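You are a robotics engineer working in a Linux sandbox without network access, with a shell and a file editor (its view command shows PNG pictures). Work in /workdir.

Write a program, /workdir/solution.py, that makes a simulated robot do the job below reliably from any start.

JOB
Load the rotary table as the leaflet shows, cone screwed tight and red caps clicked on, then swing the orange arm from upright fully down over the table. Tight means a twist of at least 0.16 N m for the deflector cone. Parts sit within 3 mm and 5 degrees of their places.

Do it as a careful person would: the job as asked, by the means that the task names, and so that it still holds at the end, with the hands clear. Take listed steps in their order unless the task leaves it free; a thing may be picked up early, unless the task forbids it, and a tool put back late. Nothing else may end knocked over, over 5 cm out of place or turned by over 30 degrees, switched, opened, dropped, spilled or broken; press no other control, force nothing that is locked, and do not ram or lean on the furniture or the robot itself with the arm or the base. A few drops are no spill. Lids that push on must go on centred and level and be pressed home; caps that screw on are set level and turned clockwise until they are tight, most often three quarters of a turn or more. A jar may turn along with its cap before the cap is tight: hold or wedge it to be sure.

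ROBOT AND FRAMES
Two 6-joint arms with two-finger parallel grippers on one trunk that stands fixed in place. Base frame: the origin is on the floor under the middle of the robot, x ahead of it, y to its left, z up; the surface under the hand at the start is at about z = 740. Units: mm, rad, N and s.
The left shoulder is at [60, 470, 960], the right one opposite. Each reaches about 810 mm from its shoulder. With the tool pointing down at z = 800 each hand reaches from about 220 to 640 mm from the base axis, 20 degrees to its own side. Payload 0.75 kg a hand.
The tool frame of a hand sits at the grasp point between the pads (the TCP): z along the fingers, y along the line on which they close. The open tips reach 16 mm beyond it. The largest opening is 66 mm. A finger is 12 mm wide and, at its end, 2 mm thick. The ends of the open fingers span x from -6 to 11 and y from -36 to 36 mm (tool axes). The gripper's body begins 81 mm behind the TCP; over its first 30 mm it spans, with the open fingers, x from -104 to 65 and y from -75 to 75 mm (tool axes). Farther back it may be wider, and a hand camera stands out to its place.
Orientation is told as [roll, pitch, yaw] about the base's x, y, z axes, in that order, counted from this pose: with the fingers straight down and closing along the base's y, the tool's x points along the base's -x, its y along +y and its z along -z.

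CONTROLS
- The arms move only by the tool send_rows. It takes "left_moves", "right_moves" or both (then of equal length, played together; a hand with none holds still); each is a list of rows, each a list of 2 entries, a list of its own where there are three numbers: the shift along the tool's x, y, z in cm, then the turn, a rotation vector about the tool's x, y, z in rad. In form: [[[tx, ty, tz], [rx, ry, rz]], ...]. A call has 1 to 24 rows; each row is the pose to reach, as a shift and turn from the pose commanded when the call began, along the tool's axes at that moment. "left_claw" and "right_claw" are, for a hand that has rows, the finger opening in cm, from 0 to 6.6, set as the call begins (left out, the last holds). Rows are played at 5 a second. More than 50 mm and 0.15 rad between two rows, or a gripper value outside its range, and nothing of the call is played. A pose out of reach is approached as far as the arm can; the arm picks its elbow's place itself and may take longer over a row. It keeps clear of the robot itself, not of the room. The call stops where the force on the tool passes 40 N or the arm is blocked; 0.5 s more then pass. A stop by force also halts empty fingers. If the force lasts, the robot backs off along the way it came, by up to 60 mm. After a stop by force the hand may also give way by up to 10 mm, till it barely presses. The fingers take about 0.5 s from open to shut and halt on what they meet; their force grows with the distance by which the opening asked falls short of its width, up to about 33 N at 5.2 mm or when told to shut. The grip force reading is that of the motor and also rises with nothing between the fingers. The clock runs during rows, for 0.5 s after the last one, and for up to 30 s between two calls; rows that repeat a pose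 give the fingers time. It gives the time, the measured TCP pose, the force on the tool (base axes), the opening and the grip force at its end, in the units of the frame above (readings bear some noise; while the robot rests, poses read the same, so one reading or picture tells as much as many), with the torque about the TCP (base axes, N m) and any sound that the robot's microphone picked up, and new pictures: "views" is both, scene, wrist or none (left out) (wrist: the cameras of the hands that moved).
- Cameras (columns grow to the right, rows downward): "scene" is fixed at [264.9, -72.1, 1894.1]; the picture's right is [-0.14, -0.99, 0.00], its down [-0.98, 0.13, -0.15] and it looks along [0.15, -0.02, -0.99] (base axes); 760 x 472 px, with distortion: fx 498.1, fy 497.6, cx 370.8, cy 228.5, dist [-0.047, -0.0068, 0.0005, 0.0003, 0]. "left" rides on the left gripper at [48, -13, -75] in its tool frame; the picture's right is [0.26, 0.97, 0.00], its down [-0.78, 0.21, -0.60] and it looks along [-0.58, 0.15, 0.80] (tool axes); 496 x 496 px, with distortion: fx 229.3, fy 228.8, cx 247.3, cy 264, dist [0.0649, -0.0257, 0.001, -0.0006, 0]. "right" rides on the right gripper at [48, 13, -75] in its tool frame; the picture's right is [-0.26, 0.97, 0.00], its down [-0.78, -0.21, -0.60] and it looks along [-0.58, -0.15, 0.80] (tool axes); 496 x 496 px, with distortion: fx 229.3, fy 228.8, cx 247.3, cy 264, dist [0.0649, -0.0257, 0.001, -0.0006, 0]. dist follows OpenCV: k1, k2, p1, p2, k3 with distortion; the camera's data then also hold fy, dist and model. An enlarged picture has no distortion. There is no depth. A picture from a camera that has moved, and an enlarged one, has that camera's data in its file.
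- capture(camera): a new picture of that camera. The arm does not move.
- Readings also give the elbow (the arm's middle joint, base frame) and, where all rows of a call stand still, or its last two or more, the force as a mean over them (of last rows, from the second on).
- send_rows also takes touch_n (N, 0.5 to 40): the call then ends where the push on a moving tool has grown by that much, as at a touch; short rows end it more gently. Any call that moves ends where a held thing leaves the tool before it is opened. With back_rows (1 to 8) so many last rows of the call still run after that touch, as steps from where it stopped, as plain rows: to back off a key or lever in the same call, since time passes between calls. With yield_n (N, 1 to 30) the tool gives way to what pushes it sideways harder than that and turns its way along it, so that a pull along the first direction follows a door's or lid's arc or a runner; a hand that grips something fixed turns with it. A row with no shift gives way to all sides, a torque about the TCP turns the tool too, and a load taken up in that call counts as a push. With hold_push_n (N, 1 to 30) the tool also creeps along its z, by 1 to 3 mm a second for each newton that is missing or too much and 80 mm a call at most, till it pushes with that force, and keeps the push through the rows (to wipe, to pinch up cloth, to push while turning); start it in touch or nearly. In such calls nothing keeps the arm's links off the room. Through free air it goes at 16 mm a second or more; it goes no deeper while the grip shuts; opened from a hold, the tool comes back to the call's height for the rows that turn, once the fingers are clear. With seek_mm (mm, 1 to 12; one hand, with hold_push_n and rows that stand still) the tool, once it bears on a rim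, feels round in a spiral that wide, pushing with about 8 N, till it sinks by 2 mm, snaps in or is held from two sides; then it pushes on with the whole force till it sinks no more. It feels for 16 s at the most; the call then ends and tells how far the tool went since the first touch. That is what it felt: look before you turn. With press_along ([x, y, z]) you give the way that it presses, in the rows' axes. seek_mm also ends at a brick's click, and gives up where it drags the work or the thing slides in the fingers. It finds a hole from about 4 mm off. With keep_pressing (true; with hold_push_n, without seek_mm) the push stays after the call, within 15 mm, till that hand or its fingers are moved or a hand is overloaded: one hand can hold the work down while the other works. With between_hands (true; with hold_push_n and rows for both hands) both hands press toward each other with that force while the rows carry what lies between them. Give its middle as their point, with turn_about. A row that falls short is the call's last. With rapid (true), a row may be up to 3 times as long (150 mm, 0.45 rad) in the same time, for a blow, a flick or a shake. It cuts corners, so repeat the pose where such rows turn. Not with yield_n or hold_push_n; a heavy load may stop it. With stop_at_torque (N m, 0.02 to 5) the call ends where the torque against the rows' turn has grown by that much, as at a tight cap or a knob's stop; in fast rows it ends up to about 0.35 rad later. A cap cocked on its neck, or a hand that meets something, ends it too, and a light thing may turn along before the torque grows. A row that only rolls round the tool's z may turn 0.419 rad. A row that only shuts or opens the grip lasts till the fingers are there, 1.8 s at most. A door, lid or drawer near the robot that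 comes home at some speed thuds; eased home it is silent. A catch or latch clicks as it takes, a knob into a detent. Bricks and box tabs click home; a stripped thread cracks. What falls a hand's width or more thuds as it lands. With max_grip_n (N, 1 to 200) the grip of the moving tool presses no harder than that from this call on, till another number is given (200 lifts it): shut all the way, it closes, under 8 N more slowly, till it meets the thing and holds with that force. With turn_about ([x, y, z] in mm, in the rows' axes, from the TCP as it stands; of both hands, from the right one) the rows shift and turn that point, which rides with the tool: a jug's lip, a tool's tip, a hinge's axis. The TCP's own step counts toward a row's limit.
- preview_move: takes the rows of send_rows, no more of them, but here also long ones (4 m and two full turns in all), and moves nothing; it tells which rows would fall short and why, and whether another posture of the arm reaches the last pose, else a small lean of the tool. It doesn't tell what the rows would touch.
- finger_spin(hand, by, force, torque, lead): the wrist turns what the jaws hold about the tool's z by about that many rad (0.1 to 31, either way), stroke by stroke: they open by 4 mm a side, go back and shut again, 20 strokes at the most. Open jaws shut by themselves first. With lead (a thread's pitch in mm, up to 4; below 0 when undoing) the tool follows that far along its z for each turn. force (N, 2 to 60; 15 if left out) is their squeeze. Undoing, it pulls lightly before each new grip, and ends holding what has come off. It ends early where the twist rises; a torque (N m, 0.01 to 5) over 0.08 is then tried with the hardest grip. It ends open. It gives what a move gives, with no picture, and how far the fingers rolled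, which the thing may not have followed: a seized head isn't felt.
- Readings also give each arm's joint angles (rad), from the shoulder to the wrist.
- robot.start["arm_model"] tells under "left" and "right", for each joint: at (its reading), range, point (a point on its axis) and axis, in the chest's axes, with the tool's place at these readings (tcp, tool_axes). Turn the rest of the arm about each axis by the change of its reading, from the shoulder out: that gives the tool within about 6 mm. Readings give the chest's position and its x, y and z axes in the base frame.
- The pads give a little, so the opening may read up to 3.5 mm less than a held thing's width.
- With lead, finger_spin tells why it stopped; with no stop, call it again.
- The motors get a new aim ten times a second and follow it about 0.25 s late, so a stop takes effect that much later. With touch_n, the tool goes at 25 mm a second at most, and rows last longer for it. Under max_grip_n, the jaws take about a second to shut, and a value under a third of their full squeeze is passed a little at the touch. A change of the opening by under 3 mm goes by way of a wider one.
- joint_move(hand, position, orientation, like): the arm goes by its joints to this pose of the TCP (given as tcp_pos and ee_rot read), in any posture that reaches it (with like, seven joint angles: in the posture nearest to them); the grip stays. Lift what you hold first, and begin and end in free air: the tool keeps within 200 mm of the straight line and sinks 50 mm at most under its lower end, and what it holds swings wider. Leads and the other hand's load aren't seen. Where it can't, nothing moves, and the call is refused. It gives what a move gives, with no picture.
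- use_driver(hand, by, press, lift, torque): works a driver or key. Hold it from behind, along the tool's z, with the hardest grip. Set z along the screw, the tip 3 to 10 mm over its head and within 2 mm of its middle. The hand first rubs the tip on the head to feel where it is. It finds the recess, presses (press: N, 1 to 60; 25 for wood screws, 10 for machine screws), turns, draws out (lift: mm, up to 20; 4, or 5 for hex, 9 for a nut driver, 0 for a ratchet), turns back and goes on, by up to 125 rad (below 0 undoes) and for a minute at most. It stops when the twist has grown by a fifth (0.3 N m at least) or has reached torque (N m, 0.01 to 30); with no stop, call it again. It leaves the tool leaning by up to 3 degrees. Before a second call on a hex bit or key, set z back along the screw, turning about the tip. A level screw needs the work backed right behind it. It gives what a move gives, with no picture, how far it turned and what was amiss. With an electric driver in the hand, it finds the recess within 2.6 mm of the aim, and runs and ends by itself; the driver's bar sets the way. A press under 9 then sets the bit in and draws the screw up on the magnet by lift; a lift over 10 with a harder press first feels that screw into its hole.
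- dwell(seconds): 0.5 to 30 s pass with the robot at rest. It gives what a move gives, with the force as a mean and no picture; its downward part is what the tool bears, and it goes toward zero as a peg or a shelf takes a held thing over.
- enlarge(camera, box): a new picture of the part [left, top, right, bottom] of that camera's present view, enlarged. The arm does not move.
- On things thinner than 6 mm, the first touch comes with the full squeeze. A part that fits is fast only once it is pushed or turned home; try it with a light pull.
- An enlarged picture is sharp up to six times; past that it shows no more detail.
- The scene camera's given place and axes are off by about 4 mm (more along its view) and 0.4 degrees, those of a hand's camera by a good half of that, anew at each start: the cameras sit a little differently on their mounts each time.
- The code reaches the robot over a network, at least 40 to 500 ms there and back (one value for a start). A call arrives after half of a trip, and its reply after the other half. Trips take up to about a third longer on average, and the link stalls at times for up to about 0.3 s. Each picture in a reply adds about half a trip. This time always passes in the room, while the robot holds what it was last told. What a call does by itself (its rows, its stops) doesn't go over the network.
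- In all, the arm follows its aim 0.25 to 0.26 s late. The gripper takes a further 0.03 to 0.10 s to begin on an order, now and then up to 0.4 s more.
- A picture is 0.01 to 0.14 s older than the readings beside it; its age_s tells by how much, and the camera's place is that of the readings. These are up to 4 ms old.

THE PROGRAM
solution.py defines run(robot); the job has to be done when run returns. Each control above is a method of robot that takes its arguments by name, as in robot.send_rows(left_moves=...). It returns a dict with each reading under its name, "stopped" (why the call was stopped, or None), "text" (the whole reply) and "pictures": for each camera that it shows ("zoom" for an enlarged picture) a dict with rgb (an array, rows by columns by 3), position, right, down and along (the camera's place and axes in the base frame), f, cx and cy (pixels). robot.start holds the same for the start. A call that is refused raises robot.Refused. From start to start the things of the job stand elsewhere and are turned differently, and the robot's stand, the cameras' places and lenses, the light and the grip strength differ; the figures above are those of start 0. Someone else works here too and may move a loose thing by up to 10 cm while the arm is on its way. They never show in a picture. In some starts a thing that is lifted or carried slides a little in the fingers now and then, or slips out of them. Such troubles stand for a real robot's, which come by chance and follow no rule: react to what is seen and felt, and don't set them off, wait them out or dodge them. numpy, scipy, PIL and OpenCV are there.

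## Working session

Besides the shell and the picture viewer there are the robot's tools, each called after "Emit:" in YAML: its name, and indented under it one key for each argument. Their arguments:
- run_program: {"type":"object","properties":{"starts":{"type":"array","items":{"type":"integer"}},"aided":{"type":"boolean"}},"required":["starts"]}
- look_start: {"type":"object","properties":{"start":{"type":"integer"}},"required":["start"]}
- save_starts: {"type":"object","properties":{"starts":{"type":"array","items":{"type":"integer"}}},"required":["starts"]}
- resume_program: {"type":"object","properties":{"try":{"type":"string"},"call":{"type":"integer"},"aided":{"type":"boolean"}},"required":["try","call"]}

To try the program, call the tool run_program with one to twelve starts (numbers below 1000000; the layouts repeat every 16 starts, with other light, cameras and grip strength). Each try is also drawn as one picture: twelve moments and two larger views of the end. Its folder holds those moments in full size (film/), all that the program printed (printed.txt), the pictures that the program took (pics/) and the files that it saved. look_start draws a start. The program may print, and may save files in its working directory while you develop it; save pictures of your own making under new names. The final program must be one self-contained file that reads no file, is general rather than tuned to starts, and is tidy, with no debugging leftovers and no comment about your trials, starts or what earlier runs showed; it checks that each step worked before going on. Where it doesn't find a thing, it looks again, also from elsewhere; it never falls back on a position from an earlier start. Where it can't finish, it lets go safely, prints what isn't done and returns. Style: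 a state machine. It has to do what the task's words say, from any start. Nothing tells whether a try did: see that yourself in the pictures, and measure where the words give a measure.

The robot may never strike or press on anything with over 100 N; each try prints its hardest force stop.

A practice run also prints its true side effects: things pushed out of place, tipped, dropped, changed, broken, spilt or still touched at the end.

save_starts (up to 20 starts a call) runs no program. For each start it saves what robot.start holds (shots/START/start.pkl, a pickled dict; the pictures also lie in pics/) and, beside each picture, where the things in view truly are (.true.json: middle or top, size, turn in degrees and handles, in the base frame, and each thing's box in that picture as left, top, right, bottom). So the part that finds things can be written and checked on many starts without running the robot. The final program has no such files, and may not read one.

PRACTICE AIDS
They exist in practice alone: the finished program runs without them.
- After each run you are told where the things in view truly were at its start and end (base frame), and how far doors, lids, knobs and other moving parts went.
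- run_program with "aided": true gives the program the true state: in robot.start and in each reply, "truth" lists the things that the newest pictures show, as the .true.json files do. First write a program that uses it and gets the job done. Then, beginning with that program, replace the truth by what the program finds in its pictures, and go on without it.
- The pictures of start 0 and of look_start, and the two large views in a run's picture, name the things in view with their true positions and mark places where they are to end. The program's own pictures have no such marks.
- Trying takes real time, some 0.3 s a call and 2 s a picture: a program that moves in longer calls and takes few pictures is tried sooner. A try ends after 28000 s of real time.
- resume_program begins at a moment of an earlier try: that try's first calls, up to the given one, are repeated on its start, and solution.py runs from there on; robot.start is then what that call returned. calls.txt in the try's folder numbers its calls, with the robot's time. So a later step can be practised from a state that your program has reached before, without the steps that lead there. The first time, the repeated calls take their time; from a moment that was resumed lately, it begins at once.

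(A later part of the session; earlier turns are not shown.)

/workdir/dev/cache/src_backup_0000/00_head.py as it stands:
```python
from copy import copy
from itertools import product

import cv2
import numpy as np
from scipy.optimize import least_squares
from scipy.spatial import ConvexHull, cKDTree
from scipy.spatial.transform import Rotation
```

```bash
cd /workdir; wc -l src/*; ls dev; ls runs | tail -5
```

```text
     8 src/00_head.py
   138 src/10_kinematics.py
   311 src/20_edges.py
    97 src/30_things.py
   103 src/35_parts.py
    72 src/40_room.py
   142 src/45_world.py
   204 src/47_finding.py
   264 src/50_arm.py
    99 src/55_route.py
   260 src/60_grasps.py
   100 src/65_looking.py
   147 src/70_setup.py
   174 src/80_handling.py
   356 src/90_job.py
  2475 total
__pycache__
build.py
cache
cal1.py
cal2.py
det.py
diag.py
diag2.py
ed.py
exp.py
geo.py
hooks.py
lib.py
plan.py
plot.py
rec.py
relook.py
rigfit.py
servo.py
show.sh
t1.py
t10.py
t11.py
t12.py
t13.py
t14.py
t15.py
t16.py
t17.py
t18.py
t19.py
t2.py
t20.py
t21.py
t22.py
t23.py
t3.py
t4.py
t5.py
t6.py
t7.py
t8.py
t9.py
x_hull.py
x_peck.py
x_servo.py
016_start9
017_start2
018_start2
019_start2
020_start4
```

```bash
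cd /workdir; cat src/00_head.py src/60_grasps.py
```

```text
from copy import copy
from itertools import islice, product

import cv2
import numpy as np
from scipy.optimize import least_squares
from scipy.spatial import ConvexHull, cKDTree
from scipy.spatial.transform import Rotation
# ---------------------------------------------------------------- choosing grasps

PINCH = np.array([2.5, 0.0, 12.0])  # the spot between the fingertips that holds a part, in the tool frame
LEANS = (0.0, 0.3, 0.55, 0.7, 0.85, 1.0, 1.2, 1.5, 1.8, 2.1, 2.35)
SPINS = [pose(about_z(angle)) for angle in np.arange(24) * np.pi / 12]
LEAST_ROOM = 2.0
PICK_RISE = 48.0
RELAY_COST = 7.0  # what putting a part down on the way is worth, in the measure of Reach.cost


class Grip:
    """A way to hold a part: pinched at a height and aside from its axis, the tool leaning against that axis."""

    def __init__(self, shape, height, lean, aside=0.0):
        axes = hand_axes(0.0, lean).T
        self.held = pose(axes, PINCH - axes @ [aside, 0, height])
        self.width = 2 * shape.radius_at(height)
        self.cost = 2.5 * abs(lean) + 1.5 * (lean < 0) + 0.7 * (height != shape.pinches[0])


GRIPS = {shape: [Grip(shape, height, lean) for height in shape.pinches for lean in {s * a for a in LEANS for s in (1, -1)}]
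         for shape in NEEDED}


class Reach:
    """A tool pose at which an arm takes or leaves a part. It comes straight in from hover, which lies away from there."""

    def __init__(self, arm, tool, away, opening, room, cost):
        self.arm, self.tool, self.away, self.opening, self.room, self.cost = arm, tool, away, opening, room, cost
        self.hover = arm.joints(shifted(tool, away))


def strain(q):
    """How ill a posture suits fine work."""
    if q is None or q[2] < 0.55 or abs(q[4]) < 0.2 or joint_room(q * [1, 0, 1, 1, 1, 1]) < 0.15:
        return np.inf
    return (15 * max(q[1] - 1.1, 0) + 5 * max(1.0 - q[2], 0) + 1.2 * abs(q[3]) + 6 * max(0.6 - abs(q[4]), 0)
            + 0.25 * abs(q[5]))


def strain_along(arm, tool, away, limit=np.inf):
    """The strain at a tool pose, if the arm can come there straight from away."""
    low = arm.joints(tool) if tool[2, 2] < -0.3 else None
    if strain(low) >= limit:
        return np.inf
    high = arm.joints(shifted(tool, away))
    return strain(low) if strain(high) < np.inf and np.abs(high - low).max() < 0.6 else np.inf


def room_along(arm, obstacles, tool, away, opening, least=LEAST_ROOM):
    room = obstacles.arm_clearance(arm.side, arm.joints(tool) + arm.calibration[:6]) - 3
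    for share in (0, 0.3, 0.65, 1):
        if room >= least:
            room = min(room, obstacles.clearance(arm.side, shifted(tool, share * away), opening))
    return room


def best_reach(arm, obstacles, placed, held, width, rise, limit=np.inf):
    """The best way for an arm to have a held part at a pose, if one costs less than limit."""
    if np.linalg.norm(placed[:3, 3] - SHOULDER[arm.side]) > 830:
        return None
    best, tools = None, placed @ np.array(SPINS) @ inverse(held)
    for cost, tool in sorted(((strain_along(arm, tool, rise * UP, limit), tool) for tool in tools), key=lambda t: t[0]):
        for spare, extra in ((14, 0.0), (8, 2.0)):
            if cost + extra < limit:
                opening = min(width + spare, FULL_OPENING)
                room = room_along(arm, obstacles, tool, rise * UP, opening)
                total = cost + extra + max(9 - room, 0) ** 2 / 8
                if room >= LEAST_ROOM and total < limit:
                    best, limit = Reach(arm, tool, rise * UP, opening, room, total), total
    return best


def best_of(arm, places, held, width, limit=np.inf):
    """Of places given as (label, obstacles, pose, rise, cost) the best one to reach, as (cost, label, reach)."""
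    best = None
    for label, obstacles, placed, rise, cost in places:
        reach = best_reach(arm, obstacles, placed, held, width, rise, limit - cost)
        if reach:
            limit = cost + reach.cost
            best = limit, label, reach
    return best


def tight_pick(arm, obstacles, part, random):
    """A grip and a reach for a part in a corner, from all the ways to turn, roll and shift the hand; or None."""
    shape, placed = part.shape, part.shape.squared(part.placed)
    radius, cloud = shape.radius_at(shape.pinches[0]), part.cloud
    high = np.array([4.0, 1.3 + min(part.tilt, 1.2), min(0.45, 5 / radius), shape.pinches[-1] + 1, 0.27 * radius + 0.5, 14, 1.0])
    low = np.r_[-high[:3], shape.pinches[0], -high[4], 4, -high[6]]

    def attempt(x):
        spin, lean, roll, height, aside, spare, slant = x
        grip = Grip(shape, height, lean, aside)
        tool = placed @ pose(about_z(spin)) @ inverse(grip.held) @ pose(rot([roll, 0, 0]), PINCH) @ pose(None, -PINCH)
        points = apply(inverse(tool), cloud) - PINCH
        across = points[(points[:, 2] < 8) & (np.abs(points[:, 0]) < 10 + abs(aside)), 1]
        tool = tool @ pose(None, [0, (across.max() + across.min()) / 2, 0])
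        away = 36 * rot(slant * tool[:3, 1]) @ unit(UP - tool[:3, 1] * tool[2, 1])
        opening, effort = min(np.ptp(across) + spare, FULL_OPENING), strain_along(arm, tool, away)
        if effort == np.inf:
            return -np.inf, x, None, None
        room = room_along(arm, obstacles, tool, away, opening, -12)
        merit = min(room, spare / 2 + 0.5) - 1.5 * abs(roll) - 0.1 * abs(aside) - 0.5 * abs(slant) - 0.08 * effort
        return merit, x, grip, Reach(arm, tool, away, opening, room, effort)

    tries = sorted(map(attempt, random.uniform(low, high, (4000, 7))), key=lambda t: -t[0])[:8]
    for count, step in ((8, 0.12), (5, 0.06), (3, 0.04), (2, 0.02), (1, 0.01)):
        tries = [found for found in tries[:count] if found[3]]
        for k, _ in product(range(len(tries)), range(70)):
            x = tries[k][1] + random.normal(0, step, 7) * np.r_[1, 1, 1, 3 * (high - low)[3:]]
            tries[k] = max(tries[k], attempt(np.clip(x, low, high)), key=lambda t: t[0])
        tries.sort(key=lambda t: -t[0])
    return tries[0][2:] if tries and tries[0][3].room > -1.5 else None


class Move:
    """A part to be taken with a grip and brought to a slot."""

    def __init__(self, part, grip, pick, slot, cost):
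        self.part, self.grip, self.pick, self.slot, self.cost = part, grip, pick, slot, cost
        self.arm = pick.arm


class Planner:
    """Chooses which part goes where next, by which arm and with which grip."""

    def __init__(self, world, arms):
        self.world, self.arms = world, arms
        self.setbacks = []  # the grips that have failed
        self.settled = set()  # the loose parts that can wait for their turn, or that cannot be helped
        self.random = np.random.default_rng(0)

    def targets(self, part, slots):
        """For each arm, the slots as places for best_of. An arm fills first what the other one reaches worst."""
        rooms, places = [self.world.around(part, slot.placed) for slot in slots], {}
        for arm in self.arms:
            other = SHOULDER[arm.side] * [1, -1, 1]
            spans = np.array([np.linalg.norm(slot.placed[:3, 3] - other) * (slot.guide is not None) for slot in slots])
            places[arm] = [(slot, room, slot.placed, max(slot.entry + 24, 40.0), slot.cost + 0.006 * (spans.max() - span))
                           for slot, room, span in zip(slots, rooms, spans)]
        return places

    def best_move(self, parts, slots, limit=np.inf, poses=None):
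        """The cheapest way to bring one of the parts, all of one shape, to one of the slots."""
        if not slots:
            return None
        shape, best, targets = parts[0].shape, None, self.targets(parts[0], slots)
        poses = poses or [shape.squared(part.placed) for part in parts]
        sources = [(part, self.world.around(part, placed), placed, PICK_RISE, 0.0) for part, placed in zip(parts, poses)]
        choices = [(grip.cost + 2.0 * self.setbacks.count(grip), grip, arm) for grip in GRIPS[shape] for arm in self.arms]
        for base, grip, arm in sorted(choices, key=lambda choice: choice[0]):
            pick = base < limit and best_of(arm, sources, grip.held, grip.width, limit - base)
            place = pick and best_of(arm, targets[arm], grip.held, grip.width, limit - base - pick[0])
            if place:
                limit = base + pick[0] + place[0]
                best = Move(pick[1], grip, pick[2], place[1], limit)
        return best

    def can_take(self, part, world):
        placed = part.shape.squared(part.placed)
        obstacles = world.around(part, placed)
        return any(best_reach(arm, obstacles, placed, grip.held, grip.width, PICK_RISE)
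                   for grip in GRIPS[part.shape] for arm in self.arms)

    def stops(self, part, tilt, clear_of=None):
        """Places on the bench where a part could rest at a tilt, handy to the arms and with room round them."""
        world, shape, centre = self.world, part.shape, self.world.table[:3, 3]
        obstacles = world.obstacles(part)
        grid = np.array(cells(centre, (260, 520), 10.0))
        room = cKDTree(obstacles.points[:, :2]).query(grid[:, :2])[0]
        inside = -world.border.distance(grid * [1, 1, 0])
        shoulders = {min(SHOULDER, key=lambda side: np.linalg.norm(SHOULDER[side] - point)) for point in (part.middle, centre)}
        costs = (sum(np.maximum(np.linalg.norm((grid - SHOULDER[side])[:, :2], axis=1) - 470, 0) for side in shoulders)
                 + 0.2 * np.linalg.norm(grid - centre, axis=1) - 3 * np.minimum(room, 55) - 3 * np.minimum(inside, 45)) / 100
        usable = (room > shape.radius + 14) & (inside > shape.radius + 4 + 15 * (tilt > 0))
        if clear_of is not None:
            usable &= np.linalg.norm((grid - clear_of)[:, :2], axis=1) > 120
        spots, slots = [], []
        for k in np.flatnonzero(usable)[np.argsort(costs[usable])]:
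            spot = np.r_[grid[k, :2], world.floor(grid[k])]
            if len(slots) < 12 + 12 * (tilt > 0) and spot[2] < BENCH_Z + 5 and all(np.linalg.norm(spot - s) > 45 for s in spots):
                spots.append(spot)
                poses = [shape.resting(tilt, heading, spot) for heading in (np.arange(8) * np.pi / 4 if tilt else [0.0])]
                slots += [Slot(shape, placed, cost=costs[k] - costs[usable].min()) for placed in poses
                          if obstacles.tree.query(apply(placed, shape.cloud))[0].min() > 8]
        return slots

    def best_relay(self, part, slots, limit=np.inf):
        """The cheapest move to a free spot from where the part can go on to one of the slots."""
        best = None
        for tilt in part.shape.tilts[part.shape.tilts < part.tilt + 0.5] if self.can_take(part, self.world) else []:
            for stop in self.stops(part, tilt):
                first = self.best_move([part], [stop], limit - RELAY_COST)
                second = first and self.best_move([part], slots, limit - RELAY_COST - first.cost, [stop.placed])
                if second:
                    first.cost += RELAY_COST + second.cost
                    best, limit = first, first.cost - 1.5
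            if best:
                break
        return best

    def put_aside(self, part, most_tilt, clear_of=None):
        """A move that sets a part down on a free spot, as nearly upright as can be."""
        moves = (self.best_move([part], self.stops(part, tilt, clear_of)) for tilt in part.shape.tilts if tilt < most_tilt)
        return next(filter(None, moves), None)

    def best_place(self, arm, part, held, width, slots):
        """Where a held part goes, as (cost, slot, reach): to one of the slots, or else to a free spot."""
        for tilt in [None, *part.shape.tilts]:
            places = slots if tilt is None else self.stops(part, tilt)
            place = places and best_of(arm, self.targets(part, places)[arm], held, width)
            if place:
                return place
        return None

    def free_up(self, part, slots):
        """A move for a part that no plain grip serves: it is tipped half-way up, a neighbour is set aside,
        or it is taken by whatever grip has room."""
        move = self.put_aside(part, part.tilt - 0.5)
        for other in sorted(self.world.loose(), key=lambda other: np.linalg.norm(other.middle - part.middle))[1:]:
            if not move and np.linalg.norm(other.middle - part.middle) < 90:
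                move = self.put_aside(other, other.tilt + 0.5, part.middle)
        if move:
            return move
        obstacles = self.world.around(part, part.placed)
        picks = filter(None, (tight_pick(arm, obstacles, part, self.random) for arm in self.arms))
        for grip, pick in sorted(picks, key=lambda found: -found[1].room):
            place = self.best_place(pick.arm, part, grip.held, grip.width, slots)
            if place:
                return Move(part, grip, pick, place[1], pick.cost + place[0])
        return None

    def is_urgent(self, part):
        """Whether a loose part lies on the rotary table, or could not be taken once that is loaded."""
        if self.world.floor(part.middle) == DISC_Z:
            return True
        later = copy(self.world)
        last = next(k for k, step in enumerate(later.steps) if any(slot.shape is part.shape for slot in step))
        later.parts = [Part(slot.shape, slot.placed) for step in later.steps[:last + 1] for slot in step]
        return np.linalg.norm(part.middle - later.table[:3, 3]) < 300 and not self.can_take(part, later)

    def next_move(self):
        """What to carry next, or None where nothing can be done."""
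        slots = {shape: [slot for slot in self.world.open_slots() if slot.shape is shape] for shape in NEEDED}
        for part in self.world.loose():
            if part not in self.settled and self.is_urgent(part):
                move = (self.best_move([part], slots[part.shape]) or self.put_aside(part, part.tilt + 0.5)
                        or self.free_up(part, slots[part.shape]))
                if move:
                    return move
            self.settled.add(part)
        best, due = None, [part for part in self.world.loose() if slots[part.shape]]
        for shape in NEEDED:
            if parts := self.world.loose(shape):
                best = self.best_move(parts, slots[shape], best.cost if best else np.inf) or best
        for part in due:
            if not best or (best.cost > RELAY_COST + 4 and best.slot.guide):
                best = self.best_relay(part, slots[part.shape], best.cost if best else np.inf) or best
        return best or next(filter(None, (self.free_up(part, slots[part.shape]) for part in due)), None)
```

```bash
cd /workdir; cat src/90_job.py
```

```text
# ---------------------------------------------------------------- the job

MOST_TROUBLES = 30
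MOST_MOVES = 90
MOST_ATTEMPTS = 4
AIR_FLOOR = BENCH_Z + 20.0


class Job:
    """The state machine. Each state is a method that returns the next state, or None at the end."""

    def __init__(self, robot):
        self.link = Link(robot)
        self.overhead = Overhead(self.link)
        self.arms = [Arm(self.link, side) for side in ("right", "left")]
        self.world = self.planner = None
        self.arm = None  # the arm that is out of its park
        self.move = None  # what it is about
        self.held = None  # the pose of the part in its tool frame
        self.reach = None  # where it takes or leaves that part
        self.way_out = None  # the tool pose to back off to, while the hand is among things
        self.slot = None  # where the part is being put
        self.attempts, self.misses = 0, []  # at putting it there, and where it touched down in vain
        self.surveys, self.moves, self.troubles = 0, 0, 0
        self.squares = []  # those still to be searched from the hands
        self.inspected = 0  # how many steps have been seen to be done
        self.tight = False
        self.lever = 0.0

    def step(self, state):
        try:
            return state()
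        except Trouble as trouble:
            print(f"{state.__name__}: {trouble}")
            self.troubles += 1
            if state == self.give_up:
                return self.report
            return self.give_up if self.troubles > MOST_TROUBLES else self.recover

    # Helpers

    def use(self, arm):
        """Parks the arm that is out, unless it is this one."""
        if self.arm not in (None, arm):
            travel(self.arm, self.world.obstacles(floor=AIR_FLOOR), PARK[self.arm.side], FULL_OPENING)
        self.arm = arm

    def go(self, arm, q, opening):
        self.use(arm)
        travel(arm, self.world.obstacles(floor=AIR_FLOOR), q, opening)

    def bring_eye(self, points):
        """Brings a hand to where its camera sees the points. False if none can get there."""
        obstacles = self.world.obstacles(floor=BENCH_Z + 40)
        choices = [(share - np.linalg.norm(arm.tool(q)[:3, 3] - points.mean(0)) / 800 + 0.1 * (arm is self.arm), arm, q)
                   for arm in self.planner.arms
                   for q, share in islice(viewpoints(arm, points, obstacles, self.world.bulk, self.surveys), 40)]
        if choices:
            self.go(*max(choices, key=lambda choice: choice[0])[1:], FULL_OPENING)
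        return bool(choices)

    def back_off(self):
        if self.way_out is not None:
            way_out, self.way_out = self.way_out, None
            self.arm.move(way_out, rest=1)

    def leave(self):
        """Lets go of the part and backs off."""
        self.arm.let_go(self.reach.opening)
        self.held = None
        self.back_off()

    def cone(self):
        return next((part for part in self.world.parts if part.shape is CONE and part.slot), None)

    # Finding things

    def prepare(self):
        for arm in self.arms:
            arm.jump(PARK[arm.side])
        world = World(self.overhead.find_table([arm.lens for arm in self.arms]))
        self.overhead.find_fixtures(world)
        find_parts(world, self.overhead.areas(world))
        world.mark_border()
        self.world, self.planner = world, Planner(world, [])
        self.squares = search_squares(world, self.overhead.eye[:3, 3])
        return self.calibrate

    def calibrate(self):
        for arm in self.arms[::-1]:
            if arm not in self.planner.arms:
                self.use(arm)
                if calibrate(arm, self.world):
                    self.planner.arms.append(arm)
        if not self.planner.arms:
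            raise Trouble("no hand has seen the rotary table")
        return self.choose

    def survey(self):
        """From overhead: forgets the loose parts that are gone and seeks those that are missing."""
        self.use(None)
        areas = self.overhead.areas(self.world)
        for part in self.world.loose():
            if is_gone(part, [view for view, _, _ in areas], self.world):
                self.world.parts.remove(part)
        find_parts(self.world, areas)
        self.squares = search_squares(self.world, self.overhead.eye[:3, 3])
        self.surveys += 1
        return self.choose

    def sweep(self):
        """From a hand: searches the next square for the missing parts."""
        middle, points = self.squares.pop(0)
        if self.bring_eye(points):
            view = self.arm.look(middle + box((-SQUARE - 20, SQUARE + 20), (-SQUARE - 20, SQUARE + 20), (0, 30)).corners)
            find_parts(self.world, [(view, middle, (SQUARE, SQUARE))])
        return self.choose

    def inspect(self):
        """From overhead: sees that the parts of the last step are all in their places. In doubt a hand looks too."""
        world = self.world
        self.use(None)
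        view = self.overhead.look(apply(world.table, circle(135)))
        for part in [part for part in world.parts if part.slot in world.steps[self.inspected]]:
            if is_gone(part, [view], world) and self.bring_eye(part.cloud) and not on_slot(self.arm, world, part, part.slot):
                print(f"inspect: the {part.shape.name} has left its place")
                world.parts.remove(part)
                return self.survey
        self.inspected += 1
        return self.choose

    def choose(self):
        self.move = self.slot = None
        if self.cone() and not self.tight:
            return self.screw
        if self.inspected < self.world.steps_done():
            return self.inspect
        if not self.world.open_slots():
            return self.swing
        if self.world.missing() and self.squares:
            return self.sweep
        self.moves += 1
        self.move = self.planner.next_move() if self.moves <= MOST_MOVES else None
        if not self.move:
            self.world.refuted.clear()
            self.planner.settled.clear()
            self.troubles += MOST_TROUBLES // 3
            raise Trouble("none of the parts that are due can be found and taken")
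        return self.approach

    # Moving a part

    def approach(self):
        """Goes over the part and looks at it closely."""
        move, world = self.move, self.world
        self.go(move.arm, move.pick.hover, move.pick.opening)
        part, seen = move.part, locate(move.arm, world, move.part)
        if seen is None:
            print(f"approach: the {part.shape.name} is not where it was seen")
            self.planner.setbacks.append(move.grip)
            world.parts.remove(part)
            world.refuted += [part] if part.score < SURE_SCORE else []
            return self.survey
        world.replace(part, seen)
        tool = aligned(move.pick.tool, part.placed, seen.placed, part.shape.middle)
        change = np.linalg.norm(apply(tool, PINCH) - apply(move.pick.tool, PINCH)) + 20 * gap(tool, move.pick.tool)[1]
        if move.arm.joints(tool) is None or change > 8:
            return self.choose
        room = room_along(move.arm, world.around(seen, seen.placed), tool, move.pick.away, move.pick.opening, -9)
        if change > 1.5 and room < min(move.pick.room, LEAST_ROOM) - 1:
            return self.choose
        move.part, self.reach = seen, Reach(move.arm, tool, move.pick.away, move.pick.opening, room, move.pick.cost)
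        return self.pick

    def pick(self):
        arm, part, reach = self.arm, self.move.part, self.reach
        self.way_out, self.attempts = shifted(reach.tool, reach.away), 0
        close_on(arm, reach.tool, reach.away, self.move.grip.width)
        self.held = pinched(part.shape, inverse(arm.tool()) @ part.placed)
        self.back_off()
        return self.carry

    def carry(self):
        arm, part, width = self.arm, self.move.part, self.move.grip.width
        slots = [slot for slot in self.world.open_slots() if slot.shape is part.shape] if self.move.slot.guide else [self.move.slot]
        place = self.planner.best_place(arm, part, self.held, width, slots if self.attempts < MOST_ATTEMPTS else [])
        if not place:
            self.planner.setbacks.append(self.move.grip)
            return self.put_back
        _, slot, reach = place
        if slot not in slots:
            self.planner.setbacks.append(self.move.grip)
        self.slot = None
        travel(arm, self.world.obstacles(part, floor=AIR_FLOOR), reach.hover, width, part.shape.hull.moved(self.held))
        self.slot, self.reach, self.misses = slot, reach, []
        return self.aim

    def aim(self):
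        """Looks at the part in the fingers, and at its slot, and sets the aim by both."""
        arm, shape, slot, reach = self.arm, self.move.part.shape, self.slot, self.reach
        if not holds(arm, self.move.grip.width):
            raise Trouble(f"the {shape.name} has left the fingers")
        region = spread_out(apply(arm.tool() @ self.held, shape.cloud[::3]), 10.0)
        view = arm.look(np.vstack([region, apply(slot.guide.placed, circle(30))]) if slot.guide else region, 3.0)
        before, seen = self.held, in_hand(view, shape, self.held)
        self.held = before if seen is None else seen
        offset = table_offset(view, self.world, slot, Part(shape, view.tool @ self.held)) if slot.guide else 0
        tool = aligned(reach.tool, reach.tool @ self.held, shifted(slot.placed, offset))
        distance, angle = gap(tool, reach.tool)
        if angle > 0.12 or distance > 9 or arm.joints(tool) is None:
            self.moves += 1
            return self.carry if self.moves <= MOST_MOVES else self.give_up
        self.reach = Reach(arm, tool, reach.away, reach.opening, reach.room, reach.cost)
        return self.place

    def place(self):
        arm, slot, reach = self.arm, self.slot, self.reach
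        self.way_out = shifted(reach.tool, reach.away)
        self.attempts += 1
        if not slot.guide:
            set_down(arm, reach.tool, self.held)
        elif not insert(arm, slot, reach.tool, self.held, self.misses):
            print(f"place: the {slot.shape.name} did not go home")
            self.back_off()
            return self.aim if self.attempts < MOST_ATTEMPTS else self.carry
        self.leave()
        return self.check

    def put_back(self):
        """Returns a part for which there is no place to where it came from."""
        part = self.move.part
        self.slot, self.reach = Slot(part.shape, part.placed), self.move.pick
        travel(self.arm, self.world.obstacles(part, floor=AIR_FLOOR), self.reach.hover, self.arm.width, part.shape.hull.moved(self.held))
        return self.place

    def check(self):
        """Looks at the part that was let go. One that is not home counts as loose."""
        slot, part = self.slot, Part(self.slot.shape, self.slot.placed, SURE_SCORE)
        self.world.replace(self.move.part, part)
        self.move.part, self.slot = part, None
        seen = on_slot(self.arm, self.world, part, slot) if slot.guide else None
        if seen and ("snap" in self.link.heard if slot.shape is CAP else abs(seen.placed[2, 3] - slot.placed[2, 3]) < 2.5):
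            part.slot = slot
            return self.choose
        seen = seen or locate(self.arm, self.world, part)
        if slot.guide or not seen:
            print(f"check: the {slot.shape.name} is not where it was put")
        if not seen:
            self.world.parts.remove(part)
            return self.survey
        self.world.replace(part, seen)
        return self.choose

    # The cone and the lever

    def screw(self):
        cone, table = self.cone(), self.world.table
        height = cone.placed[2, 3] - DISC_Z
        tools = [(wound_back(arm, table, height + PICK_RISE), arm) for arm in self.planner.arms if wound_back(arm, table, HUB_TOP) is not None]
        hover, arm = next((found for found in tools if found[0] is not None), (None, None))
        if arm is None:
            raise Trouble("no arm reaches over the cone")
        self.go(arm, arm.joints(hover), SCREW_OPENING)
        self.way_out = hover
        tighten(arm, table, height)
        self.way_out = pose(arm.tool()[:3, :3], hover[:3, 3])
        self.back_off()
        seen = on_slot(arm, self.world, cone, cone.slot)
        if seen is None or seen.placed[2, 3] > DISC_Z + HUB_TOP + 2:
            raise Trouble("the cone is not screwed down")
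        cone.placed, self.tight, self.inspected = table @ pose(None, HUB_TOP * UP), True, 1
        return self.choose

    def swing(self):
        plans = [(*plan, arm) for arm in self.planner.arms if (plan := plan_swing(arm, self.world, self.lever))]
        if not plans:
            raise Trouble("no arm can swing the orange arm")
        _, tools, arm = min(plans, key=lambda plan: plan[0])
        ways_out = [shifted(tool, -60 * tool[:3, 2]) for tool in tools]
        self.go(arm, arm.joints(ways_out[0]), LEVER_OPENING)
        self.way_out = ways_out[0]
        close_on(arm, tools[0], -60 * tools[0][:3, 2], 2 * HANDLE.radius, 18.0)
        arm.follow([arm.joints(tool) for tool in tools[1:]], 60.0, rest=2)
        note("swung", arm.link.readings["stopped"], arm.read("force"), arm.width, apply(inverse(self.world.lever(np.pi / 2)) @ arm.tool(), PINCH))
        self.way_out = shifted(arm.tool(), -60 * arm.tool()[:3, 2])
        arm.let_go(LEVER_OPENING)
        self.back_off()
        return self.gauge

    def gauge(self):
        """Measures how far down the lever is, from the hand or else from overhead."""
        angle = lever_angle(self.arm.look(), self.world)
        self.world.clouds["lever"] = np.vstack([apply(self.world.lever(a), LEVER_CLOUD)
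                                                for a in (np.linspace(0, np.pi / 2, 9) if angle is None else [angle])])
        if angle is None:
            self.use(None)
            angle = lever_angle(self.overhead.look(self.world.clouds["lever"]), self.world)
        if angle is None:
            raise Trouble("the orange arm is not to be seen")
        self.lever, self.world.clouds["lever"] = angle, apply(self.world.lever(angle), LEVER_CLOUD)
        if angle < LEVER_DOWN:
            raise Trouble("the orange arm is not fully down")
        return self.finish

    # Ways to end, or to go on after trouble

    def recover(self):
        if self.world is None:
            return self.prepare
        if self.move:
            self.planner.setbacks.append(self.move.grip)
        if self.held is not None and not holds(self.arm, self.move.grip.width):
            self.held = None
        if self.held is None and self.arm and self.arm.opening == 0:
            self.arm.let_go(max(self.arm.width + 10, self.reach.opening if self.move else 0))
        self.back_off()
        if self.held is not None:
            self.attempts += 1
            return self.carry
        if not self.planner.arms:
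            return self.calibrate
        return self.check if self.slot else self.survey if self.world.open_slots() else self.choose

    def give_up(self):
        """Sets down what is held, lets go and draws back."""
        if self.world and self.held is not None and holds(self.arm, self.move.grip.width):
            self.back_off()
            self.attempts = MOST_ATTEMPTS
            state = self.carry
            while self.held is not None and state != self.give_up:
                state = state()
        if self.arm:
            self.arm.let_go(self.arm.width + 10)
            self.back_off()
        return self.finish

    def finish(self):
        try:
            self.use(None)
        except Trouble as trouble:
            print(f"finish: {trouble}")
        return self.report

    def report(self):
        placed = [part.shape for part in self.world.parts if part.slot] if self.world else []
        undone = [f"{count - placed.count(shape)} of {count} {shape.name} not in place"
                  for shape, count in NEEDED.items() if placed.count(shape) < count]
        undone += ["cone not screwed tight"] * (not self.tight) + ["orange arm not swung down"] * (not self.lever >= LEVER_DOWN)
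        print("Not done: " + "; ".join(undone) if undone else "The table is loaded and the orange arm is down.")


def run(robot):
    job = Job(robot)
    state = job.prepare
    while state:
        state = job.step(state)
```

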